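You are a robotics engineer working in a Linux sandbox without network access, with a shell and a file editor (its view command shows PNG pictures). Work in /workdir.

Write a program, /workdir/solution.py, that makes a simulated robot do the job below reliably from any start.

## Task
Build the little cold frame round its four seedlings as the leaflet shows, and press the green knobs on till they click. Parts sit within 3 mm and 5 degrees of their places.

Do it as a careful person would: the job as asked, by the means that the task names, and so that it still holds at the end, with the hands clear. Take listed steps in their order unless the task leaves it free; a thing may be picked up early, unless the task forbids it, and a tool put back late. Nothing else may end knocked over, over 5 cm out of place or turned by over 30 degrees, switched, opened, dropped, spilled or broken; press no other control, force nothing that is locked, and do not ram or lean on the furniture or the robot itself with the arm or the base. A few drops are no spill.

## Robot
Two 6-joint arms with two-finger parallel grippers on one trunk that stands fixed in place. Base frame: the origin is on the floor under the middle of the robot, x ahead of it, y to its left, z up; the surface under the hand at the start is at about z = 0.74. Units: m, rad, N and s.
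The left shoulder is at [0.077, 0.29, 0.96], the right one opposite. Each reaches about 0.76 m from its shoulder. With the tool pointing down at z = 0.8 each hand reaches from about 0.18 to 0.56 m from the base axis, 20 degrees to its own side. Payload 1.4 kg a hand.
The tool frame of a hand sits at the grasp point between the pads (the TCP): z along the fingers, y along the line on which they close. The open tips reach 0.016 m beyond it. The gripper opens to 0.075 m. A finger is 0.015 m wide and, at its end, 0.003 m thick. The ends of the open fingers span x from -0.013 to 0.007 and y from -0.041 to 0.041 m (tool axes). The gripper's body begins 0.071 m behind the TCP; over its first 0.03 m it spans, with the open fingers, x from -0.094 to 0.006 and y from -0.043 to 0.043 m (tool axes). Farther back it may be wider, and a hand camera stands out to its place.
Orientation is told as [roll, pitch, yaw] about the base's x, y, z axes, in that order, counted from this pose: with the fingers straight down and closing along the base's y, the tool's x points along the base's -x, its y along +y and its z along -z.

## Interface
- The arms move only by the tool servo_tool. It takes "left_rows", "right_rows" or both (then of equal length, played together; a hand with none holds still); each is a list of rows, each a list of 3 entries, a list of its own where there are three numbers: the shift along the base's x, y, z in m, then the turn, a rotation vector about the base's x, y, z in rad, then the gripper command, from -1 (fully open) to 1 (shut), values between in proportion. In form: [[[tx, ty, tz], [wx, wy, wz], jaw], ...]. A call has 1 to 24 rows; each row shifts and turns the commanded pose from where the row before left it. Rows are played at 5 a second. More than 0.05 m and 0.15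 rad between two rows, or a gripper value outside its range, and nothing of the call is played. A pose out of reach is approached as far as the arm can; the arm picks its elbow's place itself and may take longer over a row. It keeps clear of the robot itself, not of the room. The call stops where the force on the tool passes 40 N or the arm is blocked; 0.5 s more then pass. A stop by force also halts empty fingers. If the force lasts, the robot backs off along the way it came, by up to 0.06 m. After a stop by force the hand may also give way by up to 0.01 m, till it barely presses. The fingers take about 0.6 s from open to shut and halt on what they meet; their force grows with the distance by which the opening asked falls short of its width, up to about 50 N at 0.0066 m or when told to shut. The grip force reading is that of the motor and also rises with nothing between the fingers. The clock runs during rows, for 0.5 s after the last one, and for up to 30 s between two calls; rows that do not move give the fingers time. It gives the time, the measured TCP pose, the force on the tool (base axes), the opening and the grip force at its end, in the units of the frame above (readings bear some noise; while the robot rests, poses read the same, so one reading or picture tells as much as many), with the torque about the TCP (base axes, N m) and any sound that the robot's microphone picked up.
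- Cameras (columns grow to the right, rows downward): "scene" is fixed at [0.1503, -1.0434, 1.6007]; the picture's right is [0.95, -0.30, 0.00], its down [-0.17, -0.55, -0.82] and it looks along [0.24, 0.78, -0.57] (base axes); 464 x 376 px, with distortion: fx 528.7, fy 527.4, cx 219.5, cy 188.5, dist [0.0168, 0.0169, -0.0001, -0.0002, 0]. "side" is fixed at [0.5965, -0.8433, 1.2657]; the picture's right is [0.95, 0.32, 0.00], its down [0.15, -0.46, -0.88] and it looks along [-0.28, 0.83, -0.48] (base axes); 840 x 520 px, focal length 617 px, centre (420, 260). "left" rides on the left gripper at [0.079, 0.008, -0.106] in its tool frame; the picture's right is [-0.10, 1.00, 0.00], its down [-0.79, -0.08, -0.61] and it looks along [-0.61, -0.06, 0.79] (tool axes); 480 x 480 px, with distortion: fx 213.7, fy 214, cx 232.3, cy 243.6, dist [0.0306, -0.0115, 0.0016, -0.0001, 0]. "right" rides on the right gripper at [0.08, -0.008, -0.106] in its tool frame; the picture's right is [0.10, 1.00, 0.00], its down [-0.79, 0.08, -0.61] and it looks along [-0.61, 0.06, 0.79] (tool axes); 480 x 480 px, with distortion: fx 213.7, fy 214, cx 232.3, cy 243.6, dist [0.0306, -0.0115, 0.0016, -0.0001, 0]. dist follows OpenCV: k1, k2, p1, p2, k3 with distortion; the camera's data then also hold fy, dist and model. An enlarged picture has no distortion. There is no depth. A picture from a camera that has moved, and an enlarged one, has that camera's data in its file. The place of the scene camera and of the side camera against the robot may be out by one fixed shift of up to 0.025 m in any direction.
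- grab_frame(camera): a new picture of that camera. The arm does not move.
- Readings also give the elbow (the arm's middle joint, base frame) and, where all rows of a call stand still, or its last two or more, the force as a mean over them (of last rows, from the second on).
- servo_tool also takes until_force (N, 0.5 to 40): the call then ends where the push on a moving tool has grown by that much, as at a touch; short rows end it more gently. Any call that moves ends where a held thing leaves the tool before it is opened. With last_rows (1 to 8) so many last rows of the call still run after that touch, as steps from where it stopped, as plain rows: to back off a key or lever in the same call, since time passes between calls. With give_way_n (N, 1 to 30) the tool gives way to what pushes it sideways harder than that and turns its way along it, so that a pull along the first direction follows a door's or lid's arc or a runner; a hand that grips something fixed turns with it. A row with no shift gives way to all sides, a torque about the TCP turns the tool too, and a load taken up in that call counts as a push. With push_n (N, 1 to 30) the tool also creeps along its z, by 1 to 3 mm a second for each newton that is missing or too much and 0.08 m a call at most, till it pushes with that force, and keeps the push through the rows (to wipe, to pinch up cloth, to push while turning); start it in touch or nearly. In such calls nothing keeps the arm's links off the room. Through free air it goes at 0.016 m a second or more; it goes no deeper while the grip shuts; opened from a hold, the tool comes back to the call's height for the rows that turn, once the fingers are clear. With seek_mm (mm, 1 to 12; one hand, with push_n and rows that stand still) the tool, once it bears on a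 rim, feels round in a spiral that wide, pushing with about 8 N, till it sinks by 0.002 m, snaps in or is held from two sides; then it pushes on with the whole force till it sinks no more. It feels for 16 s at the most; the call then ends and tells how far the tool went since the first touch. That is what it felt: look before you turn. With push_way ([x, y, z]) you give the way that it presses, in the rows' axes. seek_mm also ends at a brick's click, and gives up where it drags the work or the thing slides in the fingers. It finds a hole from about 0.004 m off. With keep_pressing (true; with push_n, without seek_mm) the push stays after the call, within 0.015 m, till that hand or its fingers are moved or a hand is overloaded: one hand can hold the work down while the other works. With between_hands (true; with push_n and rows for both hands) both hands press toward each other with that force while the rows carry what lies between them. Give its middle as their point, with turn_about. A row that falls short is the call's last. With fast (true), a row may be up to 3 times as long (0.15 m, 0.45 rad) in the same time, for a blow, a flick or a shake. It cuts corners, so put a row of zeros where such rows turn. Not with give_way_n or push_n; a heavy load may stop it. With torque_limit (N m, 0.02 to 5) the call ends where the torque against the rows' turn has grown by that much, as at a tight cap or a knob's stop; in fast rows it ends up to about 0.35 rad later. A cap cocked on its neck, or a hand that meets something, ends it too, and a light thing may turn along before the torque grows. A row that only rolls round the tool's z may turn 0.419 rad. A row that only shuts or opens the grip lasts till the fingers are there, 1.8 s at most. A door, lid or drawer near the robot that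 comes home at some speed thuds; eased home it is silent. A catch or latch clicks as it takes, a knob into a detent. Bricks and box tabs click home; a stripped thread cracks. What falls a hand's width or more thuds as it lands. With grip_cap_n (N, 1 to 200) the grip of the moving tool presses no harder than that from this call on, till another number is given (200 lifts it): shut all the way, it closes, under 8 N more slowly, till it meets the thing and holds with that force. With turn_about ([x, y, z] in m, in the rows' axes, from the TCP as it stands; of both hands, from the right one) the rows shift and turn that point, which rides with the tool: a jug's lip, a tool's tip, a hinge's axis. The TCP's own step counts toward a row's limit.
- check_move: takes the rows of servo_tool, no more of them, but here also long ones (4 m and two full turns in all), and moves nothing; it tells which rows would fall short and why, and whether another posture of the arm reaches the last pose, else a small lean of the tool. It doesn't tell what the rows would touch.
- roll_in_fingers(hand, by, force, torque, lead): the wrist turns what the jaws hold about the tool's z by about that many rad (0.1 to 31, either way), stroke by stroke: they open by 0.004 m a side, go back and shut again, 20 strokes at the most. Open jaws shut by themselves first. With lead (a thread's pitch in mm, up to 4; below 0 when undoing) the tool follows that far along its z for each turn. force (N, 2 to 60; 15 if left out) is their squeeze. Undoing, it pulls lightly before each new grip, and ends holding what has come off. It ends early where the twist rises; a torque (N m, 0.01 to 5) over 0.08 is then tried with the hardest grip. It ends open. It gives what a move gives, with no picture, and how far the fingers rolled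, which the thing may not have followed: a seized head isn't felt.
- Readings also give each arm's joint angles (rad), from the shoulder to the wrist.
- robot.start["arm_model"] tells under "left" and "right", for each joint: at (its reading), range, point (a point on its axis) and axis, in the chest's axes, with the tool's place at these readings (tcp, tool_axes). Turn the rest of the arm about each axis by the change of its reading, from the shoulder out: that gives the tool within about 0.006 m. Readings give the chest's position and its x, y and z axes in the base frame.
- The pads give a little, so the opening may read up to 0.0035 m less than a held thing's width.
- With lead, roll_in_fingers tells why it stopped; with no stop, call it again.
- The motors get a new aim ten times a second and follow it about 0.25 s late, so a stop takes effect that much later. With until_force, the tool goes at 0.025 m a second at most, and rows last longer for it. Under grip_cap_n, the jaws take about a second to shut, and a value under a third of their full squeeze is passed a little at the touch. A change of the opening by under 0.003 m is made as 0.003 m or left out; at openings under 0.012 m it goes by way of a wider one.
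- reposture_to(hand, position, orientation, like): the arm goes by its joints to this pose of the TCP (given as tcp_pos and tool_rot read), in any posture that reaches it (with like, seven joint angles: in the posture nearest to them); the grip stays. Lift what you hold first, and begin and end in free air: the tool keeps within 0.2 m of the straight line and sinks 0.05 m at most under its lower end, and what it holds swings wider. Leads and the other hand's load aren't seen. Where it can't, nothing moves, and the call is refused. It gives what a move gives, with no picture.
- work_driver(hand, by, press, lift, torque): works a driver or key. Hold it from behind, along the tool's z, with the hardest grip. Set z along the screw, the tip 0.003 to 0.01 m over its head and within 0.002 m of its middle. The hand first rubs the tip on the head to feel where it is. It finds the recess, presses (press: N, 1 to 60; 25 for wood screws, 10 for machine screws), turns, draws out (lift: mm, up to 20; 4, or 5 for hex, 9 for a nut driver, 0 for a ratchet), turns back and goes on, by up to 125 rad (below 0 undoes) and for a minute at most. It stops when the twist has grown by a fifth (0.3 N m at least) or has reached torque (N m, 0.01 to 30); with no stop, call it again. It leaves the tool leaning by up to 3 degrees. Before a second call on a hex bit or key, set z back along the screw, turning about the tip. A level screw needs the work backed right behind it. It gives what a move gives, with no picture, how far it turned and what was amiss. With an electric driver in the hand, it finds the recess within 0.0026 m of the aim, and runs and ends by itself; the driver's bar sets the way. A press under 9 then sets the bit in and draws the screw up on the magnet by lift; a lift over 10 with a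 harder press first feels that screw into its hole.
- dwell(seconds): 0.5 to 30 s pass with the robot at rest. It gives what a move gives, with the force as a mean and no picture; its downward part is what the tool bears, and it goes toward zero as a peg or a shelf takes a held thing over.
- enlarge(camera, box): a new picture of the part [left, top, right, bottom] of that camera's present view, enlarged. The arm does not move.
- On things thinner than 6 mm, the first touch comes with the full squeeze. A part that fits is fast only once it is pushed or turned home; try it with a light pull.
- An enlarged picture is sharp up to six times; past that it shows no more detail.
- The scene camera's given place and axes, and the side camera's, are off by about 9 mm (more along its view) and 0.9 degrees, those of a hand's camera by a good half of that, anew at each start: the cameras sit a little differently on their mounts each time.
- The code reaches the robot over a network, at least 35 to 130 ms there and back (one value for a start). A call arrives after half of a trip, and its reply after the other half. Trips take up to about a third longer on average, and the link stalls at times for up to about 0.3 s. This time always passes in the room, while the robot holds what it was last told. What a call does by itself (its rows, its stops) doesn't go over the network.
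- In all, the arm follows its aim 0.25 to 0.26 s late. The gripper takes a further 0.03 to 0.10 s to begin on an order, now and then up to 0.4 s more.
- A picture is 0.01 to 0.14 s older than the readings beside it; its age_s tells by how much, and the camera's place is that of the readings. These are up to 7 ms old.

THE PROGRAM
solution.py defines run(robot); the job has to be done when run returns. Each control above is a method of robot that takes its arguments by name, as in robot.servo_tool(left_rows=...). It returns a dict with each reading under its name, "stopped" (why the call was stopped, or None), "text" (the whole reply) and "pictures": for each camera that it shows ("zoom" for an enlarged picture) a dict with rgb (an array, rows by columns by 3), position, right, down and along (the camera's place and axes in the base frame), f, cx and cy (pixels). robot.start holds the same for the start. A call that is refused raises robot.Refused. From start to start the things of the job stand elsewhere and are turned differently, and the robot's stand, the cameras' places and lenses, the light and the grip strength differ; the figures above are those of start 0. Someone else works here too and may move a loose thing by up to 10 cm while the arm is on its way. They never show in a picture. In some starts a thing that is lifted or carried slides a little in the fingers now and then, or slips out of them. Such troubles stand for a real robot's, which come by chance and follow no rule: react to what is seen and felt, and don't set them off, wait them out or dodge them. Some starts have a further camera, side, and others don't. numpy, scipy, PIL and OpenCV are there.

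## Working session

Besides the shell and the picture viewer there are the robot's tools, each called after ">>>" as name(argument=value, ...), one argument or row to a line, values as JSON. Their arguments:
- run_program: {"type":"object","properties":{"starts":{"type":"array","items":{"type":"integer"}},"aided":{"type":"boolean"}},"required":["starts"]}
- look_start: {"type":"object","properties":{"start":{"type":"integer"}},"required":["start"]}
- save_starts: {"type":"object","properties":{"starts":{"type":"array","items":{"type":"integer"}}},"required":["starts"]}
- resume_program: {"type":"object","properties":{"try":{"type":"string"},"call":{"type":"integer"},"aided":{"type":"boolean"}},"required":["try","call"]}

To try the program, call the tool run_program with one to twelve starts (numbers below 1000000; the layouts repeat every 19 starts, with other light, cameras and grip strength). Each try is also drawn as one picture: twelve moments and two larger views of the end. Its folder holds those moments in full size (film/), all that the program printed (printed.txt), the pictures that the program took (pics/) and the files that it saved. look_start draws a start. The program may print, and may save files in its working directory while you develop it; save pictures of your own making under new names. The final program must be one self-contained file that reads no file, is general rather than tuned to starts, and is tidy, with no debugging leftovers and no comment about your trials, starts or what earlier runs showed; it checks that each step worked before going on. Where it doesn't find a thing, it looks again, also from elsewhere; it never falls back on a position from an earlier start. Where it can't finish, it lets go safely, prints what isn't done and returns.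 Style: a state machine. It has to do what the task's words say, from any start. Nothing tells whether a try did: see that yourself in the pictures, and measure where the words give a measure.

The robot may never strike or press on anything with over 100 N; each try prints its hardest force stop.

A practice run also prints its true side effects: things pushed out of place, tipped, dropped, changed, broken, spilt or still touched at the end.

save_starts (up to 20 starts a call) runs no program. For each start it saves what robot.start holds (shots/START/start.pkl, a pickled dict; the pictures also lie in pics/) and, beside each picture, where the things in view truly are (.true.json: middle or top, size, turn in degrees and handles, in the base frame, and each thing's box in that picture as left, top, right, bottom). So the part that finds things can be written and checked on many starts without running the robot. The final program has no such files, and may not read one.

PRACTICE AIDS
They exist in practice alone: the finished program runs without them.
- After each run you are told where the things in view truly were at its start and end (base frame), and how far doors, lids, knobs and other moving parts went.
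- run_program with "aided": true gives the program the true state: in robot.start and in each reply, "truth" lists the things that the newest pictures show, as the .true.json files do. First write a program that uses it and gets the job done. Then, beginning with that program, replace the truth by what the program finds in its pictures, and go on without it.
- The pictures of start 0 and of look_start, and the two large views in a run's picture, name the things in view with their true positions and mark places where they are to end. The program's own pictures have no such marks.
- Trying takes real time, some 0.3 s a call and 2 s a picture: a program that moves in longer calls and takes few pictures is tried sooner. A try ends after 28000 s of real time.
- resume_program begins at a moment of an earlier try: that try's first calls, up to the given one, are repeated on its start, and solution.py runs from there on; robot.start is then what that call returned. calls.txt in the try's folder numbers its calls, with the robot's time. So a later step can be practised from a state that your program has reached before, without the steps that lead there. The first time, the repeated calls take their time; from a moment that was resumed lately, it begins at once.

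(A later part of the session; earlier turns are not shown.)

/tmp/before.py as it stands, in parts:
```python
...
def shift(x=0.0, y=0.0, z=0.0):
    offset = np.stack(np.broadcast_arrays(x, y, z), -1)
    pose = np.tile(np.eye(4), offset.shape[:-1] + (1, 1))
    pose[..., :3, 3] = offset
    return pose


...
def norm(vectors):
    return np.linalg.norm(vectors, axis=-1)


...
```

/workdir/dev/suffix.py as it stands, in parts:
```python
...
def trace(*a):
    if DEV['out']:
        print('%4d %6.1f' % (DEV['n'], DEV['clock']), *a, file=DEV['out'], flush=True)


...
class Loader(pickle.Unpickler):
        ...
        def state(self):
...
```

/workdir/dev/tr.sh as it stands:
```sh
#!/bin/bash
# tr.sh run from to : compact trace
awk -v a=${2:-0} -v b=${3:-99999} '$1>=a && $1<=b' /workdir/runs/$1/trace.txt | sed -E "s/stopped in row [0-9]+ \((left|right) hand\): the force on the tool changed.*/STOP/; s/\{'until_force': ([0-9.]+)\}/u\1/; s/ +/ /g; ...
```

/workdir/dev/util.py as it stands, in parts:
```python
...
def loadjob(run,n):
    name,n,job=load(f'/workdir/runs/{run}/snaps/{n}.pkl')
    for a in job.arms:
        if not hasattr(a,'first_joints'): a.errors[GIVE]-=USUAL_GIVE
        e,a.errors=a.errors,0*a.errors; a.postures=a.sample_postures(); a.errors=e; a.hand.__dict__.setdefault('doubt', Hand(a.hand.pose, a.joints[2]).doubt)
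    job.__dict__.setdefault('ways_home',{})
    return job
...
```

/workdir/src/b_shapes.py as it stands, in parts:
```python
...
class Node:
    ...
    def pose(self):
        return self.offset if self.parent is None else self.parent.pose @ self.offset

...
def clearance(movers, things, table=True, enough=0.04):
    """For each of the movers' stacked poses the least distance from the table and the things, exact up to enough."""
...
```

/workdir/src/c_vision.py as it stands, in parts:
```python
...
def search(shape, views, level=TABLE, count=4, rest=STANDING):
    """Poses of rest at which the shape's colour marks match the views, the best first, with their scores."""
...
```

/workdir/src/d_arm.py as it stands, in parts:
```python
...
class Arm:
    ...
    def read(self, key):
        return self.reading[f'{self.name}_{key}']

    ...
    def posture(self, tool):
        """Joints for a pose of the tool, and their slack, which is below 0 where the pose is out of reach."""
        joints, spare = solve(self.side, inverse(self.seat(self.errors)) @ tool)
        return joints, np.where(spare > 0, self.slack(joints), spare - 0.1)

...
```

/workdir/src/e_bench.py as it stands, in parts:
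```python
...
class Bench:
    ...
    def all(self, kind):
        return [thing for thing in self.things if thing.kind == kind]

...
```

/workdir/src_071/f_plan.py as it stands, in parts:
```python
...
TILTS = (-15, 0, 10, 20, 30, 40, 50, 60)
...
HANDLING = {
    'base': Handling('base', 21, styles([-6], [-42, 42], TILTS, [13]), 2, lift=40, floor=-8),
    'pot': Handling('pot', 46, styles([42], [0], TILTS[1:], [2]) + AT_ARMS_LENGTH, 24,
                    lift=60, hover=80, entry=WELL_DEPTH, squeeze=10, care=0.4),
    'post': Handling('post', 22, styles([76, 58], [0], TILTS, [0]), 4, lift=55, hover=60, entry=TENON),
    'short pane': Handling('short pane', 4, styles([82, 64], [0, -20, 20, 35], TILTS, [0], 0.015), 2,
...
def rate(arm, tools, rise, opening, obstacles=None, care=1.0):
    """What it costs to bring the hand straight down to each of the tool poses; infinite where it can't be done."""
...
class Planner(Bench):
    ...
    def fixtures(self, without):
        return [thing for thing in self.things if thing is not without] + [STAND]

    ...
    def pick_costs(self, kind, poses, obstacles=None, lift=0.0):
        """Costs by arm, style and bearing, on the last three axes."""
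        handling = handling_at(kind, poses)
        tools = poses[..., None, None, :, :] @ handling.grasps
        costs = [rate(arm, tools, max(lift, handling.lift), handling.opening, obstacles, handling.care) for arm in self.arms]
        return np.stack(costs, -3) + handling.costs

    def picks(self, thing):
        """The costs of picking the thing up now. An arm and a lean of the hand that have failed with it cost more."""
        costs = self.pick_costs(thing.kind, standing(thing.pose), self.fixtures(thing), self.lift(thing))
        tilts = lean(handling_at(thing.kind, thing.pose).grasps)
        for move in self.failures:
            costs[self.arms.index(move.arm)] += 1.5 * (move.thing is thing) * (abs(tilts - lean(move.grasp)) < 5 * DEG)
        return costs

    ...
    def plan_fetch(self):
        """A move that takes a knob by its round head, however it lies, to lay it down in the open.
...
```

View /workdir/view/a.png

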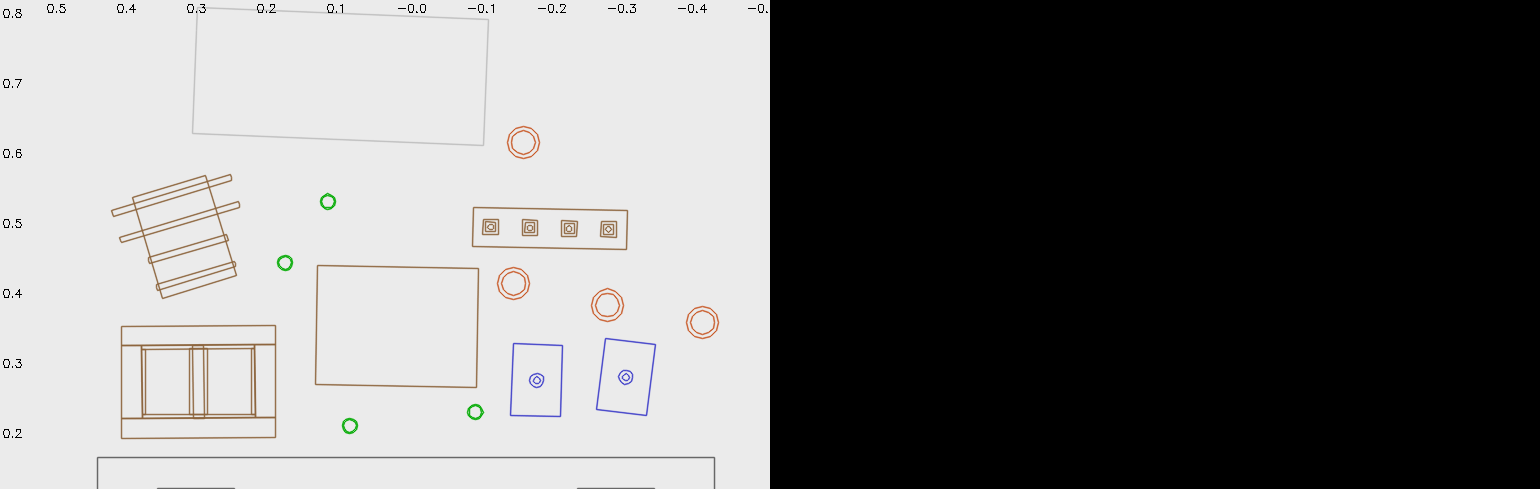

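```bash
cd /workdir/dev; . ./env.sh; cat > k2.py <<'E'
from util import *
import f_plan
j=loadjob('074_start211',105)
k=min(j.all('knob'),key=lambda t:norm(t.pose[:2,3]-(.212,.08)))
print('picks',j.picks(k).min((1,2)), 'noobst', j.pick_costs('knob',k.pose).min((1,2)))
h=HANDLING['knob']
for arm in j.arms:
    tools=k.pose@h.grasps
    c=rate(arm,tools,h.lift,h.opening)
    for s,b in zip(*np.where(np.isfinite(c))):
        q=arm.posture(shift(z=np.array([0,.035,.075]))@tools[s,b])[0]
        parts=arm.parts(q,h.opening)
        r=[ (clearance([p],[STAND],table=False).min()*1000).round() for p in parts]
        r2=[ (clearance([p],j.fixtures(k)[:-1],table=False).min()*1000).round() for p in parts]
        if min(r[:3]+r[4:])>-25: print(arm.name,TILTS[1:][s],b*15,'%.1f'%c[s,b],r,r2)
print(j.plan_fetch() and 'fetch')
# map of pickable places with no walls
for x in (.18,.19,.2,.21,.22,.23,.25):
    print(x,[ '%.1f'%j.pick_costs('knob',shift(x,y,TABLE),[STAND]).min() for y in np.arange(-.0,.5,.04)])
E
python k2.py
```

```text
picks [inf inf] noobst [0.14 0.13]
left 0 0 0.1 [np.float64(30.0), np.float64(30.0), np.float64(-11.0), np.float64(-49.0), np.float64(40.0), np.float64(36.0)] [np.float64(20.0), np.float64(20.0), np.float64(40.0), np.float64(40.0), np.float64(40.0), np.float64(40.0)]
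left 0 15 0.1 [np.float64(21.0), np.float64(35.0), np.float64(-11.0), np.float64(-49.0), np.float64(40.0), np.float64(35.0)] [np.float64(25.0), np.float64(20.0), np.float64(40.0), np.float64(40.0), np.float64(40.0), np.float64(40.0)]
left 0 30 0.1 [np.float64(13.0), np.float64(40.0), np.float64(-11.0), np.float64(-48.0), np.float64(40.0), np.float64(32.0)] [np.float64(31.0), np.float64(18.0), np.float64(40.0), np.float64(40.0), np.float64(40.0), np.float64(40.0)]
left 0 45 0.2 [np.float64(8.0), np.float64(40.0), np.float64(-11.0), np.float64(-47.0), np.float64(40.0), np.float64(32.0)] [np.float64(35.0), np.float64(19.0), np.float64(40.0), np.float64(40.0), np.float64(40.0), np.float64(40.0)]
left 0 60 0.5 [np.float64(5.0), np.float64(40.0), np.float64(-11.0), np.float64(-46.0), np.float64(40.0), np.float64(32.0)] [np.float64(40.0), np.float64(20.0), np.float64(40.0), np.float64(40.0), np.float64(40.0), np.float64(40.0)]
left 0 240 0.1 [np.float64(16.0), np.float64(-20.0), np.float64(-24.0), np.float64(-49.0), np.float64(40.0), np.float64(32.0)] [np.float64(28.0), np.float64(40.0), np.float64(40.0), np.float64(40.0), np.float64(40.0), np.float64(40.0)]
left 0 255 0.1 [np.float64(40.0), np.float64(-14.0), np.float64(-24.0), np.float64(-50.0), np.float64(40.0), np.float64(32.0)] [np.float64(27.0), np.float64(40.0), np.float64(40.0), np.float64(40.0), np.float64(40.0), np.float64(40.0)]
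left 0 270 0.1 [np.float64(40.0), np.float64(8.0), np.float64(-3.0), np.float64(-50.0), np.float64(40.0), np.float64(32.0)] [np.float64(27.0), np.float64(40.0), np.float64(40.0), np.float64(40.0), np.float64(40.0), np.float64(40.0)]
left 0 285 0.1 [np.float64(40.0), np.float64(5.0), np.float64(-5.0), np.float64(-50.0), np.float64(40.0), np.float64(32.0)] [np.float64(21.0), np.float64(40.0), np.float64(40.0), np.float64(40.0), np.float64(40.0), np.float64(40.0)]
left 0 300 0.1 [np.float64(40.0), np.float64(5.0), np.float64(-11.0), np.float64(-51.0), np.float64(40.0), np.float64(32.0)] [np.float64(20.0), np.float64(40.0), np.float64(40.0), np.float64(40.0), np.float64(40.0), np.float64(40.0)]
left 0 315 0.1 [np.float64(40.0), np.float64(8.0), np.float64(-11.0), np.float64(-50.0), np.float64(40.0), np.float64(32.0)] [np.float64(18.0), np.float64(34.0), np.float64(40.0), np.float64(40.0), np.float64(40.0), np.float64(40.0)]
left 0 330 0.1 [np.float64(40.0), np.float64(13.0), np.float64(-11.0), np.float64(-50.0), np.float64(40.0), np.float64(32.0)] [np.float64(18.0), np.float64(31.0), np.float64(40.0), np.float64(40.0), np.float64(40.0), np.float64(40.0)]
left 0 345 0.1 [np.float64(35.0), np.float64(21.0), np.float64(-11.0), np.float64(-50.0), np.float64(40.0), np.float64(35.0)] [np.float64(20.0), np.float64(25.0), np.float64(40.0), np.float64(40.0), np.float64(40.0), np.float64(40.0)]
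left 10 60 1.9 [np.float64(-1.0), np.float64(40.0), np.float64(-23.0), np.float64(-47.0), np.float64(40.0), np.float64(38.0)] [np.float64(40.0), np.float64(24.0), np.float64(40.0), np.float64(40.0), np.float64(40.0), np.float64(40.0)]
left 10 255 0.1 [np.float64(40.0), np.float64(-11.0), np.float64(-20.0), np.float64(-48.0), np.float64(40.0), np.float64(33.0)] [np.float64(26.0), np.float64(40.0), np.float64(40.0), np.float64(40.0), np.float64(40.0), np.float64(40.0)]
left 10 270 0.1 [np.float64(40.0), np.float64(8.0), np.float64(-3.0), np.float64(-48.0), np.float64(40.0), np.float64(32.0)] [np.float64(28.0), np.float64(40.0), np.float64(40.0), np.float64(40.0), np.float64(40.0), np.float64(40.0)]
left 10 285 0.1 [np.float64(40.0), np.float64(2.0), np.float64(-9.0), np.float64(-48.0), np.float64(40.0), np.float64(32.0)] [np.float64(27.0), np.float64(40.0), np.float64(40.0), np.float64(40.0), np.float64(40.0), np.float64(40.0)]
left 10 300 0.1 [np.float64(40.0), np.float64(-1.0), np.float64(-22.0), np.float64(-48.0), np.float64(40.0), np.float64(31.0)] [np.float64(23.0), np.float64(40.0), np.float64(40.0), np.float64(40.0), np.float64(40.0), np.float64(40.0)]
left 20 195 1.0 [np.float64(-14.0), np.float64(-22.0), np.float64(-19.0), np.float64(-48.0), np.float64(40.0), np.float64(40.0)] [np.float64(27.0), np.float64(36.0), np.float64(40.0), np.float64(40.0), np.float64(40.0), np.float64(40.0)]
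left 20 210 0.2 [np.float64(-3.0), np.float64(-23.0), np.float64(-19.0), np.float64(-48.0), np.float64(40.0), np.float64(38.0)] [np.float64(24.0), np.float64(40.0), np.float64(40.0), np.float64(40.0), np.float64(40.0), np.float64(40.0)]
left 20 225 0.1 [np.float64(12.0), np.float64(-22.0), np.float64(-18.0), np.float64(-47.0), np.float64(40.0), np.float64(36.0)] [np.float64(24.0), np.float64(40.0), np.float64(40.0), np.float64(40.0), np.float64(40.0), np.float64(40.0)]
left 20 240 0.1 [np.float64(28.0), np.float64(-20.0), np.float64(-18.0), np.float64(-46.0), np.float64(40.0), np.float64(33.0)] [np.float64(23.0), np.float64(40.0), np.float64(40.0), np.float64(40.0), np.float64(40.0), np.float64(40.0)]
left 20 255 0.1 [np.float64(40.0), np.float64(-8.0), np.float64(-18.0), np.float64(-45.0), np.float64(40.0), np.float64(31.0)] [np.float64(24.0), np.float64(40.0), np.float64(40.0), np.float64(40.0), np.float64(40.0), np.float64(40.0)]
left 20 270 0.2 [np.float64(40.0), np.float64(8.0), np.float64(-3.0), np.float64(-45.0), np.float64(40.0), np.float64(29.0)] [np.float64(28.0), np.float64(40.0), np.float64(40.0), np.float64(40.0), np.float64(40.0), np.float64(40.0)]
left 20 285 0.2 [np.float64(40.0), np.float64(-1.0), np.float64(-14.0), np.float64(-45.0), np.float64(40.0), np.float64(28.0)] [np.float64(29.0), np.float64(40.0), np.float64(40.0), np.float64(40.0), np.float64(40.0), np.float64(40.0)]
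left 30 210 0.4 [np.float64(11.0), np.float64(-11.0), np.float64(-7.0), np.float64(-49.0), np.float64(40.0), np.float64(38.0)] [np.float64(20.0), np.float64(36.0), np.float64(37.0), np.float64(40.0), np.float64(40.0), np.float64(40.0)]
left 30 225 0.2 [np.float64(23.0), np.float64(-11.0), np.float64(-7.0), np.float64(-47.0), np.float64(40.0), np.float64(32.0)] [np.float64(20.0), np.float64(40.0), np.float64(37.0), np.float64(40.0), np.float64(40.0), np.float64(40.0)]
left 30 240 0.1 [np.float64(36.0), np.float64(-11.0), np.float64(-9.0), np.float64(-45.0), np.float64(40.0), np.float64(27.0)] [np.float64(20.0), np.float64(40.0), np.float64(40.0), np.float64(40.0), np.float64(40.0), np.float64(40.0)]
left 30 255 0.2 [np.float64(40.0), np.float64(-4.0), np.float64(-8.0), np.float64(-44.0), np.float64(40.0), np.float64(23.0)] [np.float64(21.0), np.float64(40.0), np.float64(40.0), np.float64(40.0), np.float64(40.0), np.float64(40.0)]
left 30 270 0.2 [np.float64(40.0), np.float64(8.0), np.float64(-3.0), np.float64(-44.0), np.float64(35.0), np.float64(21.0)] [np.float64(25.0), np.float64(40.0), np.float64(40.0), np.float64(40.0), np.float64(40.0), np.float64(40.0)]
left 30 285 0.3 [np.float64(40.0), np.float64(-3.0), np.float64(-18.0), np.float64(-45.0), np.float64(33.0), np.float64(19.0)] [np.float64(30.0), np.float64(40.0), np.float64(40.0), np.float64(40.0), np.float64(40.0), np.float64(40.0)]
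left 40 210 1.5 [np.float64(25.0), np.float64(-3.0), np.float64(1.0), np.float64(-51.0), np.float64(40.0), np.float64(40.0)] [np.float64(15.0), np.float64(29.0), np.float64(16.0), np.float64(40.0), np.float64(40.0), np.float64(40.0)]
left 40 225 0.2 [np.float64(35.0), np.float64(-4.0), np.float64(1.0), np.float64(-49.0), np.float64(40.0), np.float64(40.0)] [np.float64(15.0), np.float64(37.0), np.float64(22.0), np.float64(40.0), np.float64(40.0), np.float64(40.0)]
left 40 240 0.2 [np.float64(40.0), np.float64(-4.0), np.float64(-2.0), np.float64(-46.0), np.float64(40.0), np.float64(35.0)] [np.float64(16.0), np.float64(40.0), np.float64(22.0), np.float64(40.0), np.float64(40.0), np.float64(40.0)]
left 40 255 0.2 [np.float64(40.0), np.float64(0.0), np.float64(-4.0), np.float64(-44.0), np.float64(40.0), np.float64(25.0)] [np.float64(19.0), np.float64(40.0), np.float64(22.0), np.float64(40.0), np.float64(40.0), np.float64(40.0)]
left 40 270 0.3 [np.float64(40.0), np.float64(8.0), np.float64(-3.0), np.float64(-47.0), np.float64(28.0), np.float64(10.0)] [np.float64(25.0), np.float64(40.0), np.float64(22.0), np.float64(40.0), np.float64(40.0), np.float64(40.0)]
left 40 285 0.5 [np.float64(40.0), np.float64(-5.0), np.float64(-17.0), np.float64(-46.0), np.float64(13.0), np.float64(6.0)] [np.float64(32.0), np.float64(40.0), np.float64(22.0), np.float64(40.0), np.float64(40.0), np.float64(40.0)]
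left 50 225 0.4 [np.float64(40.0), np.float64(8.0), np.float64(5.0), np.float64(-52.0), np.float64(40.0), np.float64(40.0)] [np.float64(12.0), np.float64(29.0), np.float64(1.0), np.float64(40.0), np.float64(40.0), np.float64(40.0)]
left 50 240 0.2 [np.float64(40.0), np.float64(5.0), np.float64(5.0), np.float64(-48.0), np.float64(40.0), np.float64(40.0)] [np.float64(13.0), np.float64(35.0), np.float64(-0.0), np.float64(40.0), np.float64(40.0), np.float64(40.0)]
left 50 255 0.3 [np.float64(40.0), np.float64(5.0), np.float64(-1.0), np.float64(-46.0), np.float64(34.0), np.float64(29.0)] [np.float64(16.0), np.float64(36.0), np.float64(-0.0), np.float64(40.0), np.float64(40.0), np.float64(40.0)]
left 50 270 0.6 [np.float64(40.0), np.float64(8.0), np.float64(-3.0), np.float64(-47.0), np.float64(13.0), np.float64(7.0)] [np.float64(22.0), np.float64(40.0), np.float64(-0.0), np.float64(40.0), np.float64(40.0), np.float64(40.0)]
right 0 0 0.2 [np.float64(30.0), np.float64(30.0), np.float64(-11.0), np.float64(-46.0), np.float64(40.0), np.float64(39.0)] [np.float64(20.0), np.float64(20.0), np.float64(40.0), np.float64(40.0), np.float64(40.0), np.float64(40.0)]
right 0 15 0.2 [np.float64(21.0), np.float64(35.0), np.float64(-11.0), np.float64(-46.0), np.float64(40.0), np.float64(38.0)] [np.float64(25.0), np.float64(20.0), np.float64(40.0), np.float64(40.0), np.float64(40.0), np.float64(40.0)]
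right 0 30 0.2 [np.float64(13.0), np.float64(40.0), np.float64(-11.0), np.float64(-45.0), np.float64(40.0), np.float64(34.0)] [np.float64(31.0), np.float64(18.0), np.float64(40.0), np.float64(40.0), np.float64(40.0), np.float64(40.0)]
right 0 45 0.2 [np.float64(8.0), np.float64(40.0), np.float64(-11.0), np.float64(-46.0), np.float64(40.0), np.float64(32.0)] [np.float64(35.0), np.float64(19.0), np.float64(40.0), np.float64(40.0), np.float64(40.0), np.float64(40.0)]
right 0 60 0.2 [np.float64(5.0), np.float64(40.0), np.float64(-11.0), np.float64(-45.0), np.float64(40.0), np.float64(32.0)] [np.float64(40.0), np.float64(20.0), np.float64(40.0), np.float64(40.0), np.float64(40.0), np.float64(40.0)]
right 0 75 0.2 [np.float64(5.0), np.float64(40.0), np.float64(-5.0), np.float64(-45.0), np.float64(40.0), np.float64(32.0)] [np.float64(40.0), np.float64(23.0), np.float64(40.0), np.float64(40.0), np.float64(40.0), np.float64(40.0)]
right 0 90 0.2 [np.float64(8.0), np.float64(40.0), np.float64(-3.0), np.float64(-45.0), np.float64(40.0), np.float64(32.0)] [np.float64(40.0), np.float64(28.0), np.float64(40.0), np.float64(40.0), np.float64(40.0), np.float64(40.0)]
right 0 105 0.2 [np.float64(-14.0), np.float64(40.0), np.float64(-21.0), np.float64(-45.0), np.float64(40.0), np.float64(32.0)] [np.float64(40.0), np.float64(27.0), np.float64(40.0), np.float64(40.0), np.float64(40.0), np.float64(40.0)]
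right 0 120 0.2 [np.float64(-20.0), np.float64(16.0), np.float64(-22.0), np.float64(-45.0), np.float64(40.0), np.float64(32.0)] [np.float64(40.0), np.float64(28.0), np.float64(40.0), np.float64(40.0), np.float64(40.0), np.float64(40.0)]
right 0 135 0.2 [np.float64(-24.0), np.float64(-5.0), np.float64(-23.0), np.float64(-45.0), np.float64(40.0), np.float64(32.0)] [np.float64(40.0), np.float64(29.0), np.float64(40.0), np.float64(40.0), np.float64(40.0), np.float64(40.0)]
right 0 315 0.6 [np.float64(40.0), np.float64(8.0), np.float64(-11.0), np.float64(-45.0), np.float64(40.0), np.float64(32.0)] [np.float64(18.0), np.float64(34.0), np.float64(40.0), np.float64(40.0), np.float64(40.0), np.float64(40.0)]
right 0 330 0.2 [np.float64(40.0), np.float64(13.0), np.float64(-11.0), np.float64(-45.0), np.float64(40.0), np.float64(33.0)] [np.float64(18.0), np.float64(31.0), np.float64(40.0), np.float64(40.0), np.float64(40.0), np.float64(40.0)]
right 0 345 0.1 [np.float64(35.0), np.float64(21.0), np.float64(-11.0), np.float64(-44.0), np.float64(40.0), np.float64(37.0)] [np.float64(20.0), np.float64(25.0), np.float64(40.0), np.float64(40.0), np.float64(40.0), np.float64(40.0)]
right 10 60 0.1 [np.float64(-1.0), np.float64(40.0), np.float64(-23.0), np.float64(-44.0), np.float64(40.0), np.float64(31.0)] [np.float64(40.0), np.float64(24.0), np.float64(40.0), np.float64(40.0), np.float64(40.0), np.float64(40.0)]
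right 10 75 0.1 [np.float64(2.0), np.float64(40.0), np.float64(-9.0), np.float64(-44.0), np.float64(40.0), np.float64(31.0)] [np.float64(40.0), np.float64(27.0), np.float64(40.0), np.float64(40.0), np.float64(40.0), np.float64(40.0)]
right 10 90 0.1 [np.float64(8.0), np.float64(40.0), np.float64(-3.0), np.float64(-44.0), np.float64(40.0), np.float64(32.0)] [np.float64(40.0), np.float64(27.0), np.float64(40.0), np.float64(40.0), np.float64(40.0), np.float64(40.0)]
right 10 105 0.1 [np.float64(-11.0), np.float64(40.0), np.float64(-20.0), np.float64(-44.0), np.float64(40.0), np.float64(32.0)] [np.float64(40.0), np.float64(26.0), np.float64(40.0), np.float64(40.0), np.float64(40.0), np.float64(40.0)]
right 20 75 0.1 [np.float64(-1.0), np.float64(40.0), np.float64(-14.0), np.float64(-45.0), np.float64(40.0), np.float64(27.0)] [np.float64(40.0), np.float64(29.0), np.float64(40.0), np.float64(40.0), np.float64(40.0), np.float64(40.0)]
right 20 90 0.1 [np.float64(8.0), np.float64(40.0), np.float64(-3.0), np.float64(-45.0), np.float64(40.0), np.float64(28.0)] [np.float64(40.0), np.float64(27.0), np.float64(40.0), np.float64(40.0), np.float64(40.0), np.float64(40.0)]
right 20 105 0.1 [np.float64(-8.0), np.float64(40.0), np.float64(-18.0), np.float64(-45.0), np.float64(40.0), np.float64(29.0)] [np.float64(40.0), np.float64(24.0), np.float64(40.0), np.float64(40.0), np.float64(40.0), np.float64(40.0)]
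right 20 120 0.1 [np.float64(-20.0), np.float64(28.0), np.float64(-18.0), np.float64(-46.0), np.float64(40.0), np.float64(30.0)] [np.float64(40.0), np.float64(23.0), np.float64(40.0), np.float64(40.0), np.float64(40.0), np.float64(40.0)]
right 20 135 0.1 [np.float64(-22.0), np.float64(12.0), np.float64(-19.0), np.float64(-45.0), np.float64(40.0), np.float64(33.0)] [np.float64(40.0), np.float64(24.0), np.float64(40.0), np.float64(40.0), np.float64(40.0), np.float64(40.0)]
right 20 150 0.1 [np.float64(-23.0), np.float64(-3.0), np.float64(-20.0), np.float64(-45.0), np.float64(40.0), np.float64(36.0)] [np.float64(40.0), np.float64(24.0), np.float64(40.0), np.float64(40.0), np.float64(40.0), np.float64(40.0)]
right 20 165 0.2 [np.float64(-22.0), np.float64(-14.0), np.float64(-20.0), np.float64(-44.0), np.float64(40.0), np.float64(37.0)] [np.float64(35.0), np.float64(27.0), np.float64(40.0), np.float64(40.0), np.float64(40.0), np.float64(40.0)]
right 20 180 1.3 [np.float64(-21.0), np.float64(-21.0), np.float64(-18.0), np.float64(-46.0), np.float64(40.0), np.float64(37.0)] [np.float64(31.0), np.float64(32.0), np.float64(40.0), np.float64(40.0), np.float64(40.0), np.float64(40.0)]
right 30 75 0.1 [np.float64(-3.0), np.float64(40.0), np.float64(-18.0), np.float64(-45.0), np.float64(40.0), np.float64(19.0)] [np.float64(40.0), np.float64(30.0), np.float64(40.0), np.float64(40.0), np.float64(40.0), np.float64(40.0)]
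right 30 90 0.1 [np.float64(8.0), np.float64(40.0), np.float64(-3.0), np.float64(-45.0), np.float64(40.0), np.float64(19.0)] [np.float64(40.0), np.float64(25.0), np.float64(37.0), np.float64(40.0), np.float64(40.0), np.float64(40.0)]
right 30 105 0.1 [np.float64(-4.0), np.float64(40.0), np.float64(-8.0), np.float64(-45.0), np.float64(40.0), np.float64(20.0)] [np.float64(40.0), np.float64(21.0), np.float64(37.0), np.float64(40.0), np.float64(40.0), np.float64(40.0)]
right 30 120 0.1 [np.float64(-11.0), np.float64(36.0), np.float64(-9.0), np.float64(-46.0), np.float64(40.0), np.float64(27.0)] [np.float64(40.0), np.float64(20.0), np.float64(37.0), np.float64(40.0), np.float64(40.0), np.float64(40.0)]
right 30 135 0.1 [np.float64(-11.0), np.float64(23.0), np.float64(-8.0), np.float64(-46.0), np.float64(40.0), np.float64(35.0)] [np.float64(40.0), np.float64(20.0), np.float64(37.0), np.float64(40.0), np.float64(40.0), np.float64(40.0)]
right 30 150 0.1 [np.float64(-11.0), np.float64(11.0), np.float64(-9.0), np.float64(-45.0), np.float64(40.0), np.float64(40.0)] [np.float64(36.0), np.float64(20.0), np.float64(37.0), np.float64(40.0), np.float64(40.0), np.float64(40.0)]
right 30 165 0.3 [np.float64(-11.0), np.float64(1.0), np.float64(-8.0), np.float64(-46.0), np.float64(40.0), np.float64(40.0)] [np.float64(29.0), np.float64(23.0), np.float64(37.0), np.float64(40.0), np.float64(40.0), np.float64(40.0)]
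right 40 75 0.1 [np.float64(-5.0), np.float64(40.0), np.float64(-17.0), np.float64(-46.0), np.float64(40.0), np.float64(6.0)] [np.float64(40.0), np.float64(31.0), np.float64(33.0), np.float64(40.0), np.float64(40.0), np.float64(40.0)]
right 40 90 0.1 [np.float64(8.0), np.float64(40.0), np.float64(-3.0), np.float64(-46.0), np.float64(40.0), np.float64(9.0)] [np.float64(40.0), np.float64(24.0), np.float64(28.0), np.float64(40.0), np.float64(40.0), np.float64(40.0)]
right 40 105 0.1 [np.float64(0.0), np.float64(40.0), np.float64(-4.0), np.float64(-46.0), np.float64(40.0), np.float64(27.0)] [np.float64(40.0), np.float64(19.0), np.float64(16.0), np.float64(40.0), np.float64(40.0), np.float64(40.0)]
right 40 120 0.1 [np.float64(-4.0), np.float64(40.0), np.float64(-2.0), np.float64(-45.0), np.float64(40.0), np.float64(40.0)] [np.float64(40.0), np.float64(15.0), np.float64(16.0), np.float64(40.0), np.float64(40.0), np.float64(40.0)]
right 40 135 0.1 [np.float64(-4.0), np.float64(35.0), np.float64(-2.0), np.float64(-46.0), np.float64(40.0), np.float64(40.0)] [np.float64(37.0), np.float64(15.0), np.float64(16.0), np.float64(40.0), np.float64(40.0), np.float64(40.0)]
right 40 150 0.2 [np.float64(-3.0), np.float64(25.0), np.float64(-0.0), np.float64(-45.0), np.float64(40.0), np.float64(40.0)] [np.float64(29.0), np.float64(15.0), np.float64(16.0), np.float64(40.0), np.float64(40.0), np.float64(40.0)]
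right 40 165 0.7 [np.float64(3.0), np.float64(17.0), np.float64(1.0), np.float64(-46.0), np.float64(40.0), np.float64(40.0)] [np.float64(24.0), np.float64(19.0), np.float64(16.0), np.float64(40.0), np.float64(40.0), np.float64(40.0)]
right 50 75 0.1 [np.float64(-7.0), np.float64(40.0), np.float64(-16.0), np.float64(-45.0), np.float64(40.0), np.float64(-11.0)] [np.float64(40.0), np.float64(32.0), np.float64(24.0), np.float64(40.0), np.float64(40.0), np.float64(40.0)]
right 50 90 0.1 [np.float64(8.0), np.float64(40.0), np.float64(-3.0), np.float64(-46.0), np.float64(40.0), np.float64(11.0)] [np.float64(40.0), np.float64(20.0), np.float64(4.0), np.float64(40.0), np.float64(40.0), np.float64(40.0)]
right 50 105 0.1 [np.float64(5.0), np.float64(40.0), np.float64(0.0), np.float64(-46.0), np.float64(40.0), np.float64(28.0)] [np.float64(40.0), np.float64(15.0), np.float64(-3.0), np.float64(40.0), np.float64(40.0), np.float64(40.0)]
right 50 120 0.1 [np.float64(5.0), np.float64(40.0), np.float64(1.0), np.float64(-45.0), np.float64(40.0), np.float64(40.0)] [np.float64(40.0), np.float64(13.0), np.float64(-6.0), np.float64(40.0), np.float64(40.0), np.float64(40.0)]
right 50 135 0.1 [np.float64(8.0), np.float64(40.0), np.float64(5.0), np.float64(-46.0), np.float64(40.0), np.float64(40.0)] [np.float64(28.0), np.float64(11.0), np.float64(-6.0), np.float64(40.0), np.float64(40.0), np.float64(40.0)]
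right 50 150 0.2 [np.float64(13.0), np.float64(40.0), np.float64(9.0), np.float64(-46.0), np.float64(40.0), np.float64(40.0)] [np.float64(22.0), np.float64(13.0), np.float64(-6.0), np.float64(40.0), np.float64(40.0), np.float64(40.0)]
fetch
0.18 ['inf', 'inf', 'inf', 'inf', 'inf', 'inf', 'inf', 'inf', 'inf', 'inf', 'inf', 'inf', '1.8']
0.19 ['inf', 'inf', 'inf', 'inf', 'inf', 'inf', 'inf', 'inf', 'inf', 'inf', 'inf', 'inf', '1.4']
0.2 ['inf', 'inf', 'inf', '5.2', 'inf', 'inf', 'inf', 'inf', 'inf', 'inf', 'inf', 'inf', '1.0']
0.21 ['4.6', '4.4', '4.3', '4.2', '4.2', '4.4', 'inf', 'inf', 'inf', 'inf', 'inf', '2.1', '0.7']
0.22 ['4.0', '3.7', '2.1', '2.1', '2.5', '2.2', '2.3', '2.3', '2.3', '4.8', '2.2', '1.5', '0.5']
0.23 ['1.3', '1.3', '1.3', '1.3', '1.4', '1.4', '1.5', '1.5', '1.5', '1.4', '1.4', '1.1', '0.5']
0.25 ['0.5', '0.5', '0.5', '0.5', '0.5', '0.6', '0.6', '0.6', '0.6', '0.6', '0.6', '0.5', '0.5']
```

View /workdir/runs/074_start211/film.png

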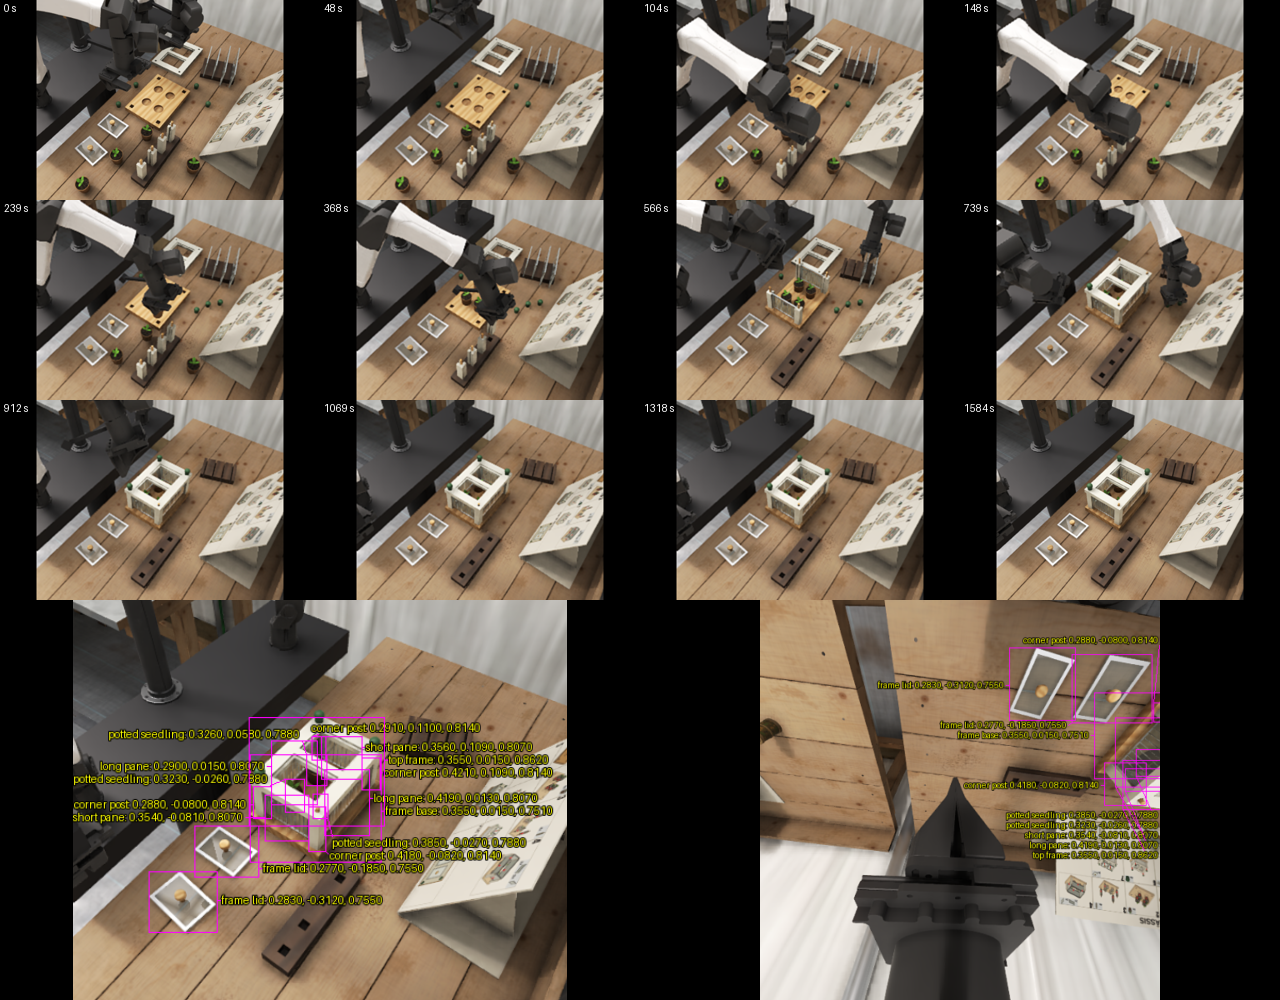

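```bash
cd /workdir/runs; ls | sed 's/_.*//' | uniq -c | tr '\n' ' '; echo; python - <<'E'
import glob,re,os
n=0
for r in sorted(glob.glob('0[4-7]*_start*')):
    if not os.path.exists(r+'/trace.txt'): continue
    L=open(r+'/trace.txt').read().split('\n'); part=None; out=[]; carries=0; state=None
    for l in L:
        m=re.search(r'STATE grasp (\w+) ([a-z ]+) \[',l)
        if m: part=m.group(2)
        m=re.search(r'STATE (\w+)',l)
        if m: state=m.group(1)
        carries+='STATE carry' in l
        if 'TROUBLE' in l and state in('carry','insert','grasp') and ('left the tool' in l or 'not where' in l and state!='grasp' or 'slip' in l) and 'test' not in l: out.append(part+'@'+state[:3])
    if carries>8:
        n+=1
        if out: print(r,out,[x[:40] for x in open(r+'/printed.txt').read().split('\n') if x.startswith(('Done','Not'))])
print(n)
E
```

```text
      1 021       2 026       1 030       8 052      12 058       1 059       1 060       1 061      12 062       1 063       1 064      12 065      12 066       1 067       1 068      12 069       2 070      12 071       4 072       6 073      12 074 
052_start130 ['pot@gra', 'pot@car'] []
058_start142 ['knob@car'] ['Not done: 1 x knob, 2 x lid.']
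058_start144 ['pot@car', 'post@car', 'knob@car'] ['Not done: 1 x knob, 2 x lid.']
062_start147 ['pot@car'] ['Not done: 1 x long pane, 1 x frame, 4 x ']
062_start152 ['pot@gra', 'pot@car'] []
062_start154 ['knob@car', 'knob@car'] []
062_start157 ['knob@ins', 'knob@gra'] ['Not done: 4 x knob, 2 x lid.']
065_start162 ['lid@car'] []
065_start164 ['frame@gra'] []
065_start165 ['pot@gra', 'pot@ins', 'pot@gra'] []
066_start171 ['lid@car'] ['Not done: a knob may be loose.']
066_start174 ['pot@car', 'knob@gra'] []
066_start177 ['pot@gra'] []
066_start181 ['lid@car'] []
073_start186 ['post@gra'] []
074_start209 ['pot@car', 'pot@car', 'long pane@car'] ['Not done: 2 x long pane, 1 x frame, 4 x ']
074_start213 ['pot@ins'] ['Done: all parts are in their places, and']
074_start241 ['knob@car'] ['Not done: 1 x knob, 2 x lid.']
77
```

```bash
cd /workdir/dev; W=230 bash tr.sh 074_start209 566 640 | grep -v "^[0-9]* fit" | head -24; echo; W=230 bash tr.sh 074_start241 870 925 | grep -v "^[0-9]* fit" | head -24
```

```text
567 l 3 rows u12 at [589.4, 339.2, 826.8] F [-0.8, 0.7, 0.3] w 20.0 g 0.1 
568 l 1 rows u12 at [590.1, 338.1, 825.7] F [-1.1, 0.3, -0.1] w 20.0 g 0.1 
569 l 1 rows u12 at [588.4, 338.2, 821.6] F [4.0, 0.1, -0.7] w 20.0 g 0.0 
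570 l 1 rows u12 at [591.0, 338.4, 825.0] F [0.0, -0.4, 0.2] w 20.0 g 0.0 
572 l 1 rows u12 at [590.3, 338.8, 826.4] F [1.6, 0.0, -0.1] w 20.0 g 0.1 
574 l 1 rows {'grip_cap_n': 200} at [590.3, 338.8, 826.5] F [0.3, 0.4, 0.4] w 3.2 g 50.2 
575 STATE carry
578 l 24 rows {} at [552.7, 221.3, 944.0] F [1.2, -0.5, -0.4] w 0.0 g 37.0 stopped in row 17 (left hand): the held thing left the tool; the commanded 
578 TROUBLE the left arm was stopped on its way: stopped in row 17 (left hand): the held thing left the tool; the commanded pose is now the measured one
578 STATE recover
579 l 1 rows {} at [552.7, 221.6, 943.5] F [0.0, -0.5, 0.0] w 0.0 g 37.3 
580 l 1 rows {} at [553.2, 221.7, 944.5] F [-2.0, -0.3, -0.1] w 20.0 g 0.0 
581 STATE choose mem 521
581 STATE survey
613 JUMP 176 find_again base [0.72] 0.7/0.0 [434.06 67.07 762. ] [0. 0. 1.]
613 JUMP 177 find_again post rack [0.68] 1.4/0.1 [ 444.2 -208.22 739.74] [0. 0. 1.]
613 JUMP 178 find_again pane rack [0.76] 1.9/0.1 [537.36 362.88 740.16] [0. 0. 1.]
621 seek long pane False [593.59 341.15 747.04] lean 0 True
621 TROUBLE a long pane is not to be found
621 STATE recover
621 STATE choose mem 521
621 STATE survey

871 green [375. 335. 755.] 5.64
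871 JUMP 224 examine knob [0.81] 253.7/0.3 [375.27 334.32 737.3 ] [ 0. -0.01 1. ]
871 seek knob True [375.22 334.32 740. ] lean 0 False
871 STATE choose mem 776
871 STATE grasp left knob [375.22 334.32 740. ] to [546. 7. 871.] tilt 30
874 l 4 rows u12 at [371.2, 334.4, 764.6] F [-0.5, 0.5, 0.6] w 38.1 g 0.1 
875 l 1 rows u12 at [373.7, 335.1, 764.9] F [-0.2, -0.4, -0.1] w 38.1 g 0.0 
876 l 1 rows u12 at [373.7, 335.0, 764.5] F [0.1, 0.2, 0.1] w 38.1 g 0.1 
878 l 1 rows {'grip_cap_n': 200} at [373.8, 335.1, 764.6] F [0.5, 0.4, 0.2] w 19.8 g 56.9 
879 STATE carry
881 l 20 rows {} at [444.4, 298.4, 858.2] F [-1.8, -0.3, 0.2] w 0.0 g 44.0 stopped in row 4 (left hand): the held thing left the tool; the commanded p 
881 TROUBLE the left arm was stopped on its way: stopped in row 4 (left hand): the held thing left the tool; the commanded pose is now the measured one
881 STATE recover
882 l 1 rows {} at [444.6, 298.1, 858.9] F [1.2, -0.2, 0.8] w 0.0 g 43.8 [('heard', 'thud')]
883 l 1 rows {} at [444.4, 298.1, 858.6] F [0.8, -0.5, 0.4] w 38.1 g 0.1 
884 STATE choose mem 776
884 STATE survey
911 JUMP 229 find_again base [0.58] 0.4/0.3 [448.19 67.58 762.16] [-0. 0. 1.]
911 JUMP 230 find_again post rack [0.79] 2.0/0.4 [ 607.42 -200.89 738.9 ] [0. 0. 1.]
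911 JUMP 231 find_again pane rack [0.66] 0.2/0.1 [596.21 368.75 741.16] [0. 0. 1.]
911 green [420. 5. 760.] 0.01
911 green [385. 100. 800.] 0.00
911 green [365. 50. 915.] 0.00
911 seek knob False [374.01 330.97 739.85] lean 0 False
```

```bash
cd /workdir/dev; grep -n "TROUBLE\|seek\|STATE grasp.*knob\|thud" ../runs/074_start241/trace.txt | sed -E 's/ +/ /g' | cut -c1-150 | head -24;  W=200 bash tr.sh 074_start241 800 836 | grep -v "^[0-9]* fit" | tail -24; grep -n "knob" -A12 ../src/b_shapes.py | sed -n 1,50p
```

```text
698: 718 837.7 STATE grasp left knob [328.76 215.37 740. ] to [348. 129. 871.] tilt 0
729: 747 873.1 STATE grasp right knob [ 501.37 -186.67 740. ] to [426. -45. 871.] tilt 20
770: 786 918.3 STATE grasp left knob [572.33 251.32 740. ] to [467. 181. 871.] tilt 20
814: 828 964.9 STATE grasp left knob [335.33 82.04 740. ] to None tilt 27
834: 871 1046.6 seek knob True [375.22 334.32 740. ] lean 0 False
836: 871 1046.6 STATE grasp left knob [375.22 334.32 740. ] to [546. 7. 871.] tilt 30
846: 881 1064.3 TROUBLE the left arm was stopped on its way: stopped in row 4 (left hand): the held thing left the tool; the commanded pose is now the
848: 882 1065.1 l 1 rows {} at [444.6, 298.1, 858.9] F [1.2, -0.2, 0.8] w 0.0 g 43.8 [('heard', 'thud')]
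858: 911 1103.4 seek knob False [374.01 330.97 739.85] lean 0 False
859: 911 1103.4 TROUBLE a knob is not to be found
869: 941 1143.9 seek knob False [374.01 330.97 739.85] lean 0 False
870: 941 1143.9 TROUBLE a knob is not to be found
880: 971 1184.6 seek knob False [374.01 330.97 739.85] lean 0 False
881: 971 1184.6 TROUBLE a knob is not to be found
891:1001 1224.9 seek knob False [374.01 330.97 739.85] lean 0 False
892:1001 1224.9 TROUBLE a knob is not to be found
902:1031 1265.4 seek knob False [374.01 330.97 739.85] lean 0 False
903:1031 1265.4 TROUBLE a knob is not to be found
913:1061 1306.0 seek knob False [374.01 330.97 739.85] lean 0 False
914:1061 1306.0 TROUBLE a knob is not to be found
924:1091 1346.1 seek knob False [374.01 330.97 739.85] lean 0 False
925:1091 1346.1 TROUBLE a knob is not to be found
935:1121 1386.3 seek knob False [374.01 330.97 739.85] lean 0 False
936:1121 1386.3 TROUBLE a knob is not to be found
810 l 1 rows u10 at [462.9, 176.9, 907.2] F [0.7, 0.7, 0.5] w 20.1 g 56.9 
811 l 1 rows u10 at [463.8, 177.8, 906.1] F [-1.7, -0.4, 0.1] w 20.1 g 56.4 
812 l 1 rows u10 at [465.3, 177.1, 906.9] F [-0.7, -0.1, -0.3] w 20.1 g 57.3 
814 off [ 0.35 -0.35 14.76] [-0.65 -0.88 -0.29] miss 0.5
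815 l 1 rows u8 at [464.8, 176.5, 897.4] F [-0.1, 0.2, 0.7] w 20.1 g 56.8 
816 l 1 rows u8 at [465.7, 176.4, 894.1] F [-0.6, 0.7, 3.1] w 20.1 g 57.1 STOP
818 off [ 0.48 -0.15 2.42] [-1.47 -3.49 -0.37] miss 0.5
818 STATE press
819 l 3 rows {} at [465.7, 177.3, 893.5] F [-0.5, 0.1, 3.7] w 20.1 g 57.2 
820 l 3 rows {} at [465.0, 176.9, 892.2] F [0.2, 0.1, 10.8] w 20.1 g 56.5 
821 l 3 rows {} at [465.2, 176.9, 891.5] F [-2.4, 0.2, 11.4] w 20.1 g 57.2 
822 l 3 rows {} at [464.7, 177.3, 889.9] F [-1.3, 0.0, 17.6] w 20.1 g 56.6 [('heard', 'snap')]
823 l 4 rows {} at [465.9, 177.8, 892.2] F [-1.8, 0.2, 5.0] w 20.1 g 57.2 
824 l 3 rows {} at [466.1, 177.6, 892.7] F [-2.5, 1.0, 1.3] w 20.1 g 57.0 
824 STATE release
825 l 1 rows {} at [466.0, 177.5, 890.9] F [0.9, -0.8, 0.0] w 28.2 g 0.1 
826 STATE verify
828 off [-0.06 -0.18 -0.02] [ 0.12 -0.09 0. ] miss 0.2
828 STATE choose mem 403
828 STATE grasp left knob [335.33 82.04 740. ] to None tilt 27
832 l 4 rows u12 at [321.2, 90.0, 766.9] F [-3.3, -2.6, 5.4] w 73.8 g 0.1 
833 l 1 rows u12 at [320.8, 89.7, 766.9] F [-2.3, -1.1, 6.7] w 73.8 g 0.0 
834 l 1 rows u12 at [321.1, 89.5, 766.8] F [-3.6, -4.0, 7.7] w 73.8 g 0.4 
835 l 1 rows u12 at [321.2, 89.5, 767.2] F [-1.5, -2.5, 6.6] w 73.8 g 0.1 
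196:def knob_shape():
197-    head = [(9, 9), (12, 10.4), (16, 11), (20.3, 10), (24, 6.4), (25, 0.5)]
198:    marks = [('knob', 1, np.vstack([ring(4, 16, count=4), [(0, 0, 8)]])), ('knob', -1, ring(24, 14, count=8))]
199-    return Shape([drum((0, 9), (9, 9)), drum(*head)], [circle(9, 0, count=36)], [(0, 9, 9, 9)], [(head, GREEN)], marks, symmetry=0, spacing=6)
200-
201-
202-def lid_shape():
203-    head = [(17.3, 5), (18.5, 8), (20.5, 9.8), (26.5, 10), (29.5, 8.5), (31.5, 4)]
204-    edges = [outline(oblong(35.5, 51, 4), ANY, 4), outline(oblong(29.2, 44.7, 4), ANY, 4), circle(4.7, 4)]
205-    marks = [('pale', 1, border(31, 46.5, 4)), ('pale', -0.7, border(44, 60, 2)), ('pale', -0.3, [(0, 0, 26)])]
206-    solids = [block(35.5, 51, (0, 4)), drum((4, 4.7), (17.3, 4.7)), drum(*head)]
207-    return Shape(solids, edges, [(4, 4.7, 16.3, 4.7)], [(head, ANY)], marks)
208-
209-
210-def post_rack_shape():
--
242:          'short pane': pane_shape(117), 'frame': frame_shape(), 'knob': knob_shape(), 'lid': lid_shape(),
243-          'post rack': post_rack_shape(), 'pane rack': pane_rack_shape(), 'leaflet': leaflet_shape()}
244-
245-
246-def resting(kind, tilt):
247-    """The part leaning by so many degrees, with its middle over the origin and its lowest point at height 0."""
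248-    pose, shape = turn('y', tilt * DEG), SHAPES[kind]
249-    return shift(*-carry(pose, shape.centre[None])[0, :2], -carry(pose, shape.skin)[:, 2].min()) @ pose
250-
251-
252:# The ways in which a kind of part can rest on the table. A knob stays on any side of its round head.
253-STANDING, LEANING = np.eye(4), 8 * DEG
254-RESTS = {'pot': [STANDING, resting('pot', 82.6)], 'post': [resting('post', 90), resting('post', 0)], 'frame': [STANDING], 'lid': [STANDING],
255:         'knob': [STANDING] + [resting('knob', tilt) for tilt in (83, 110, 140, 170)]}
256-
257-
258-class Node:
259-    """Has a pose, and may ride on a parent node at an offset."""
260-
261-    def __init__(self, offset, parent=None):
262-        self.offset, self.parent = offset, parent
263-
264-    @property
265-    def pose(self):
266-        return self.offset if self.parent is None else self.parent.pose @ self.offset
267-
```

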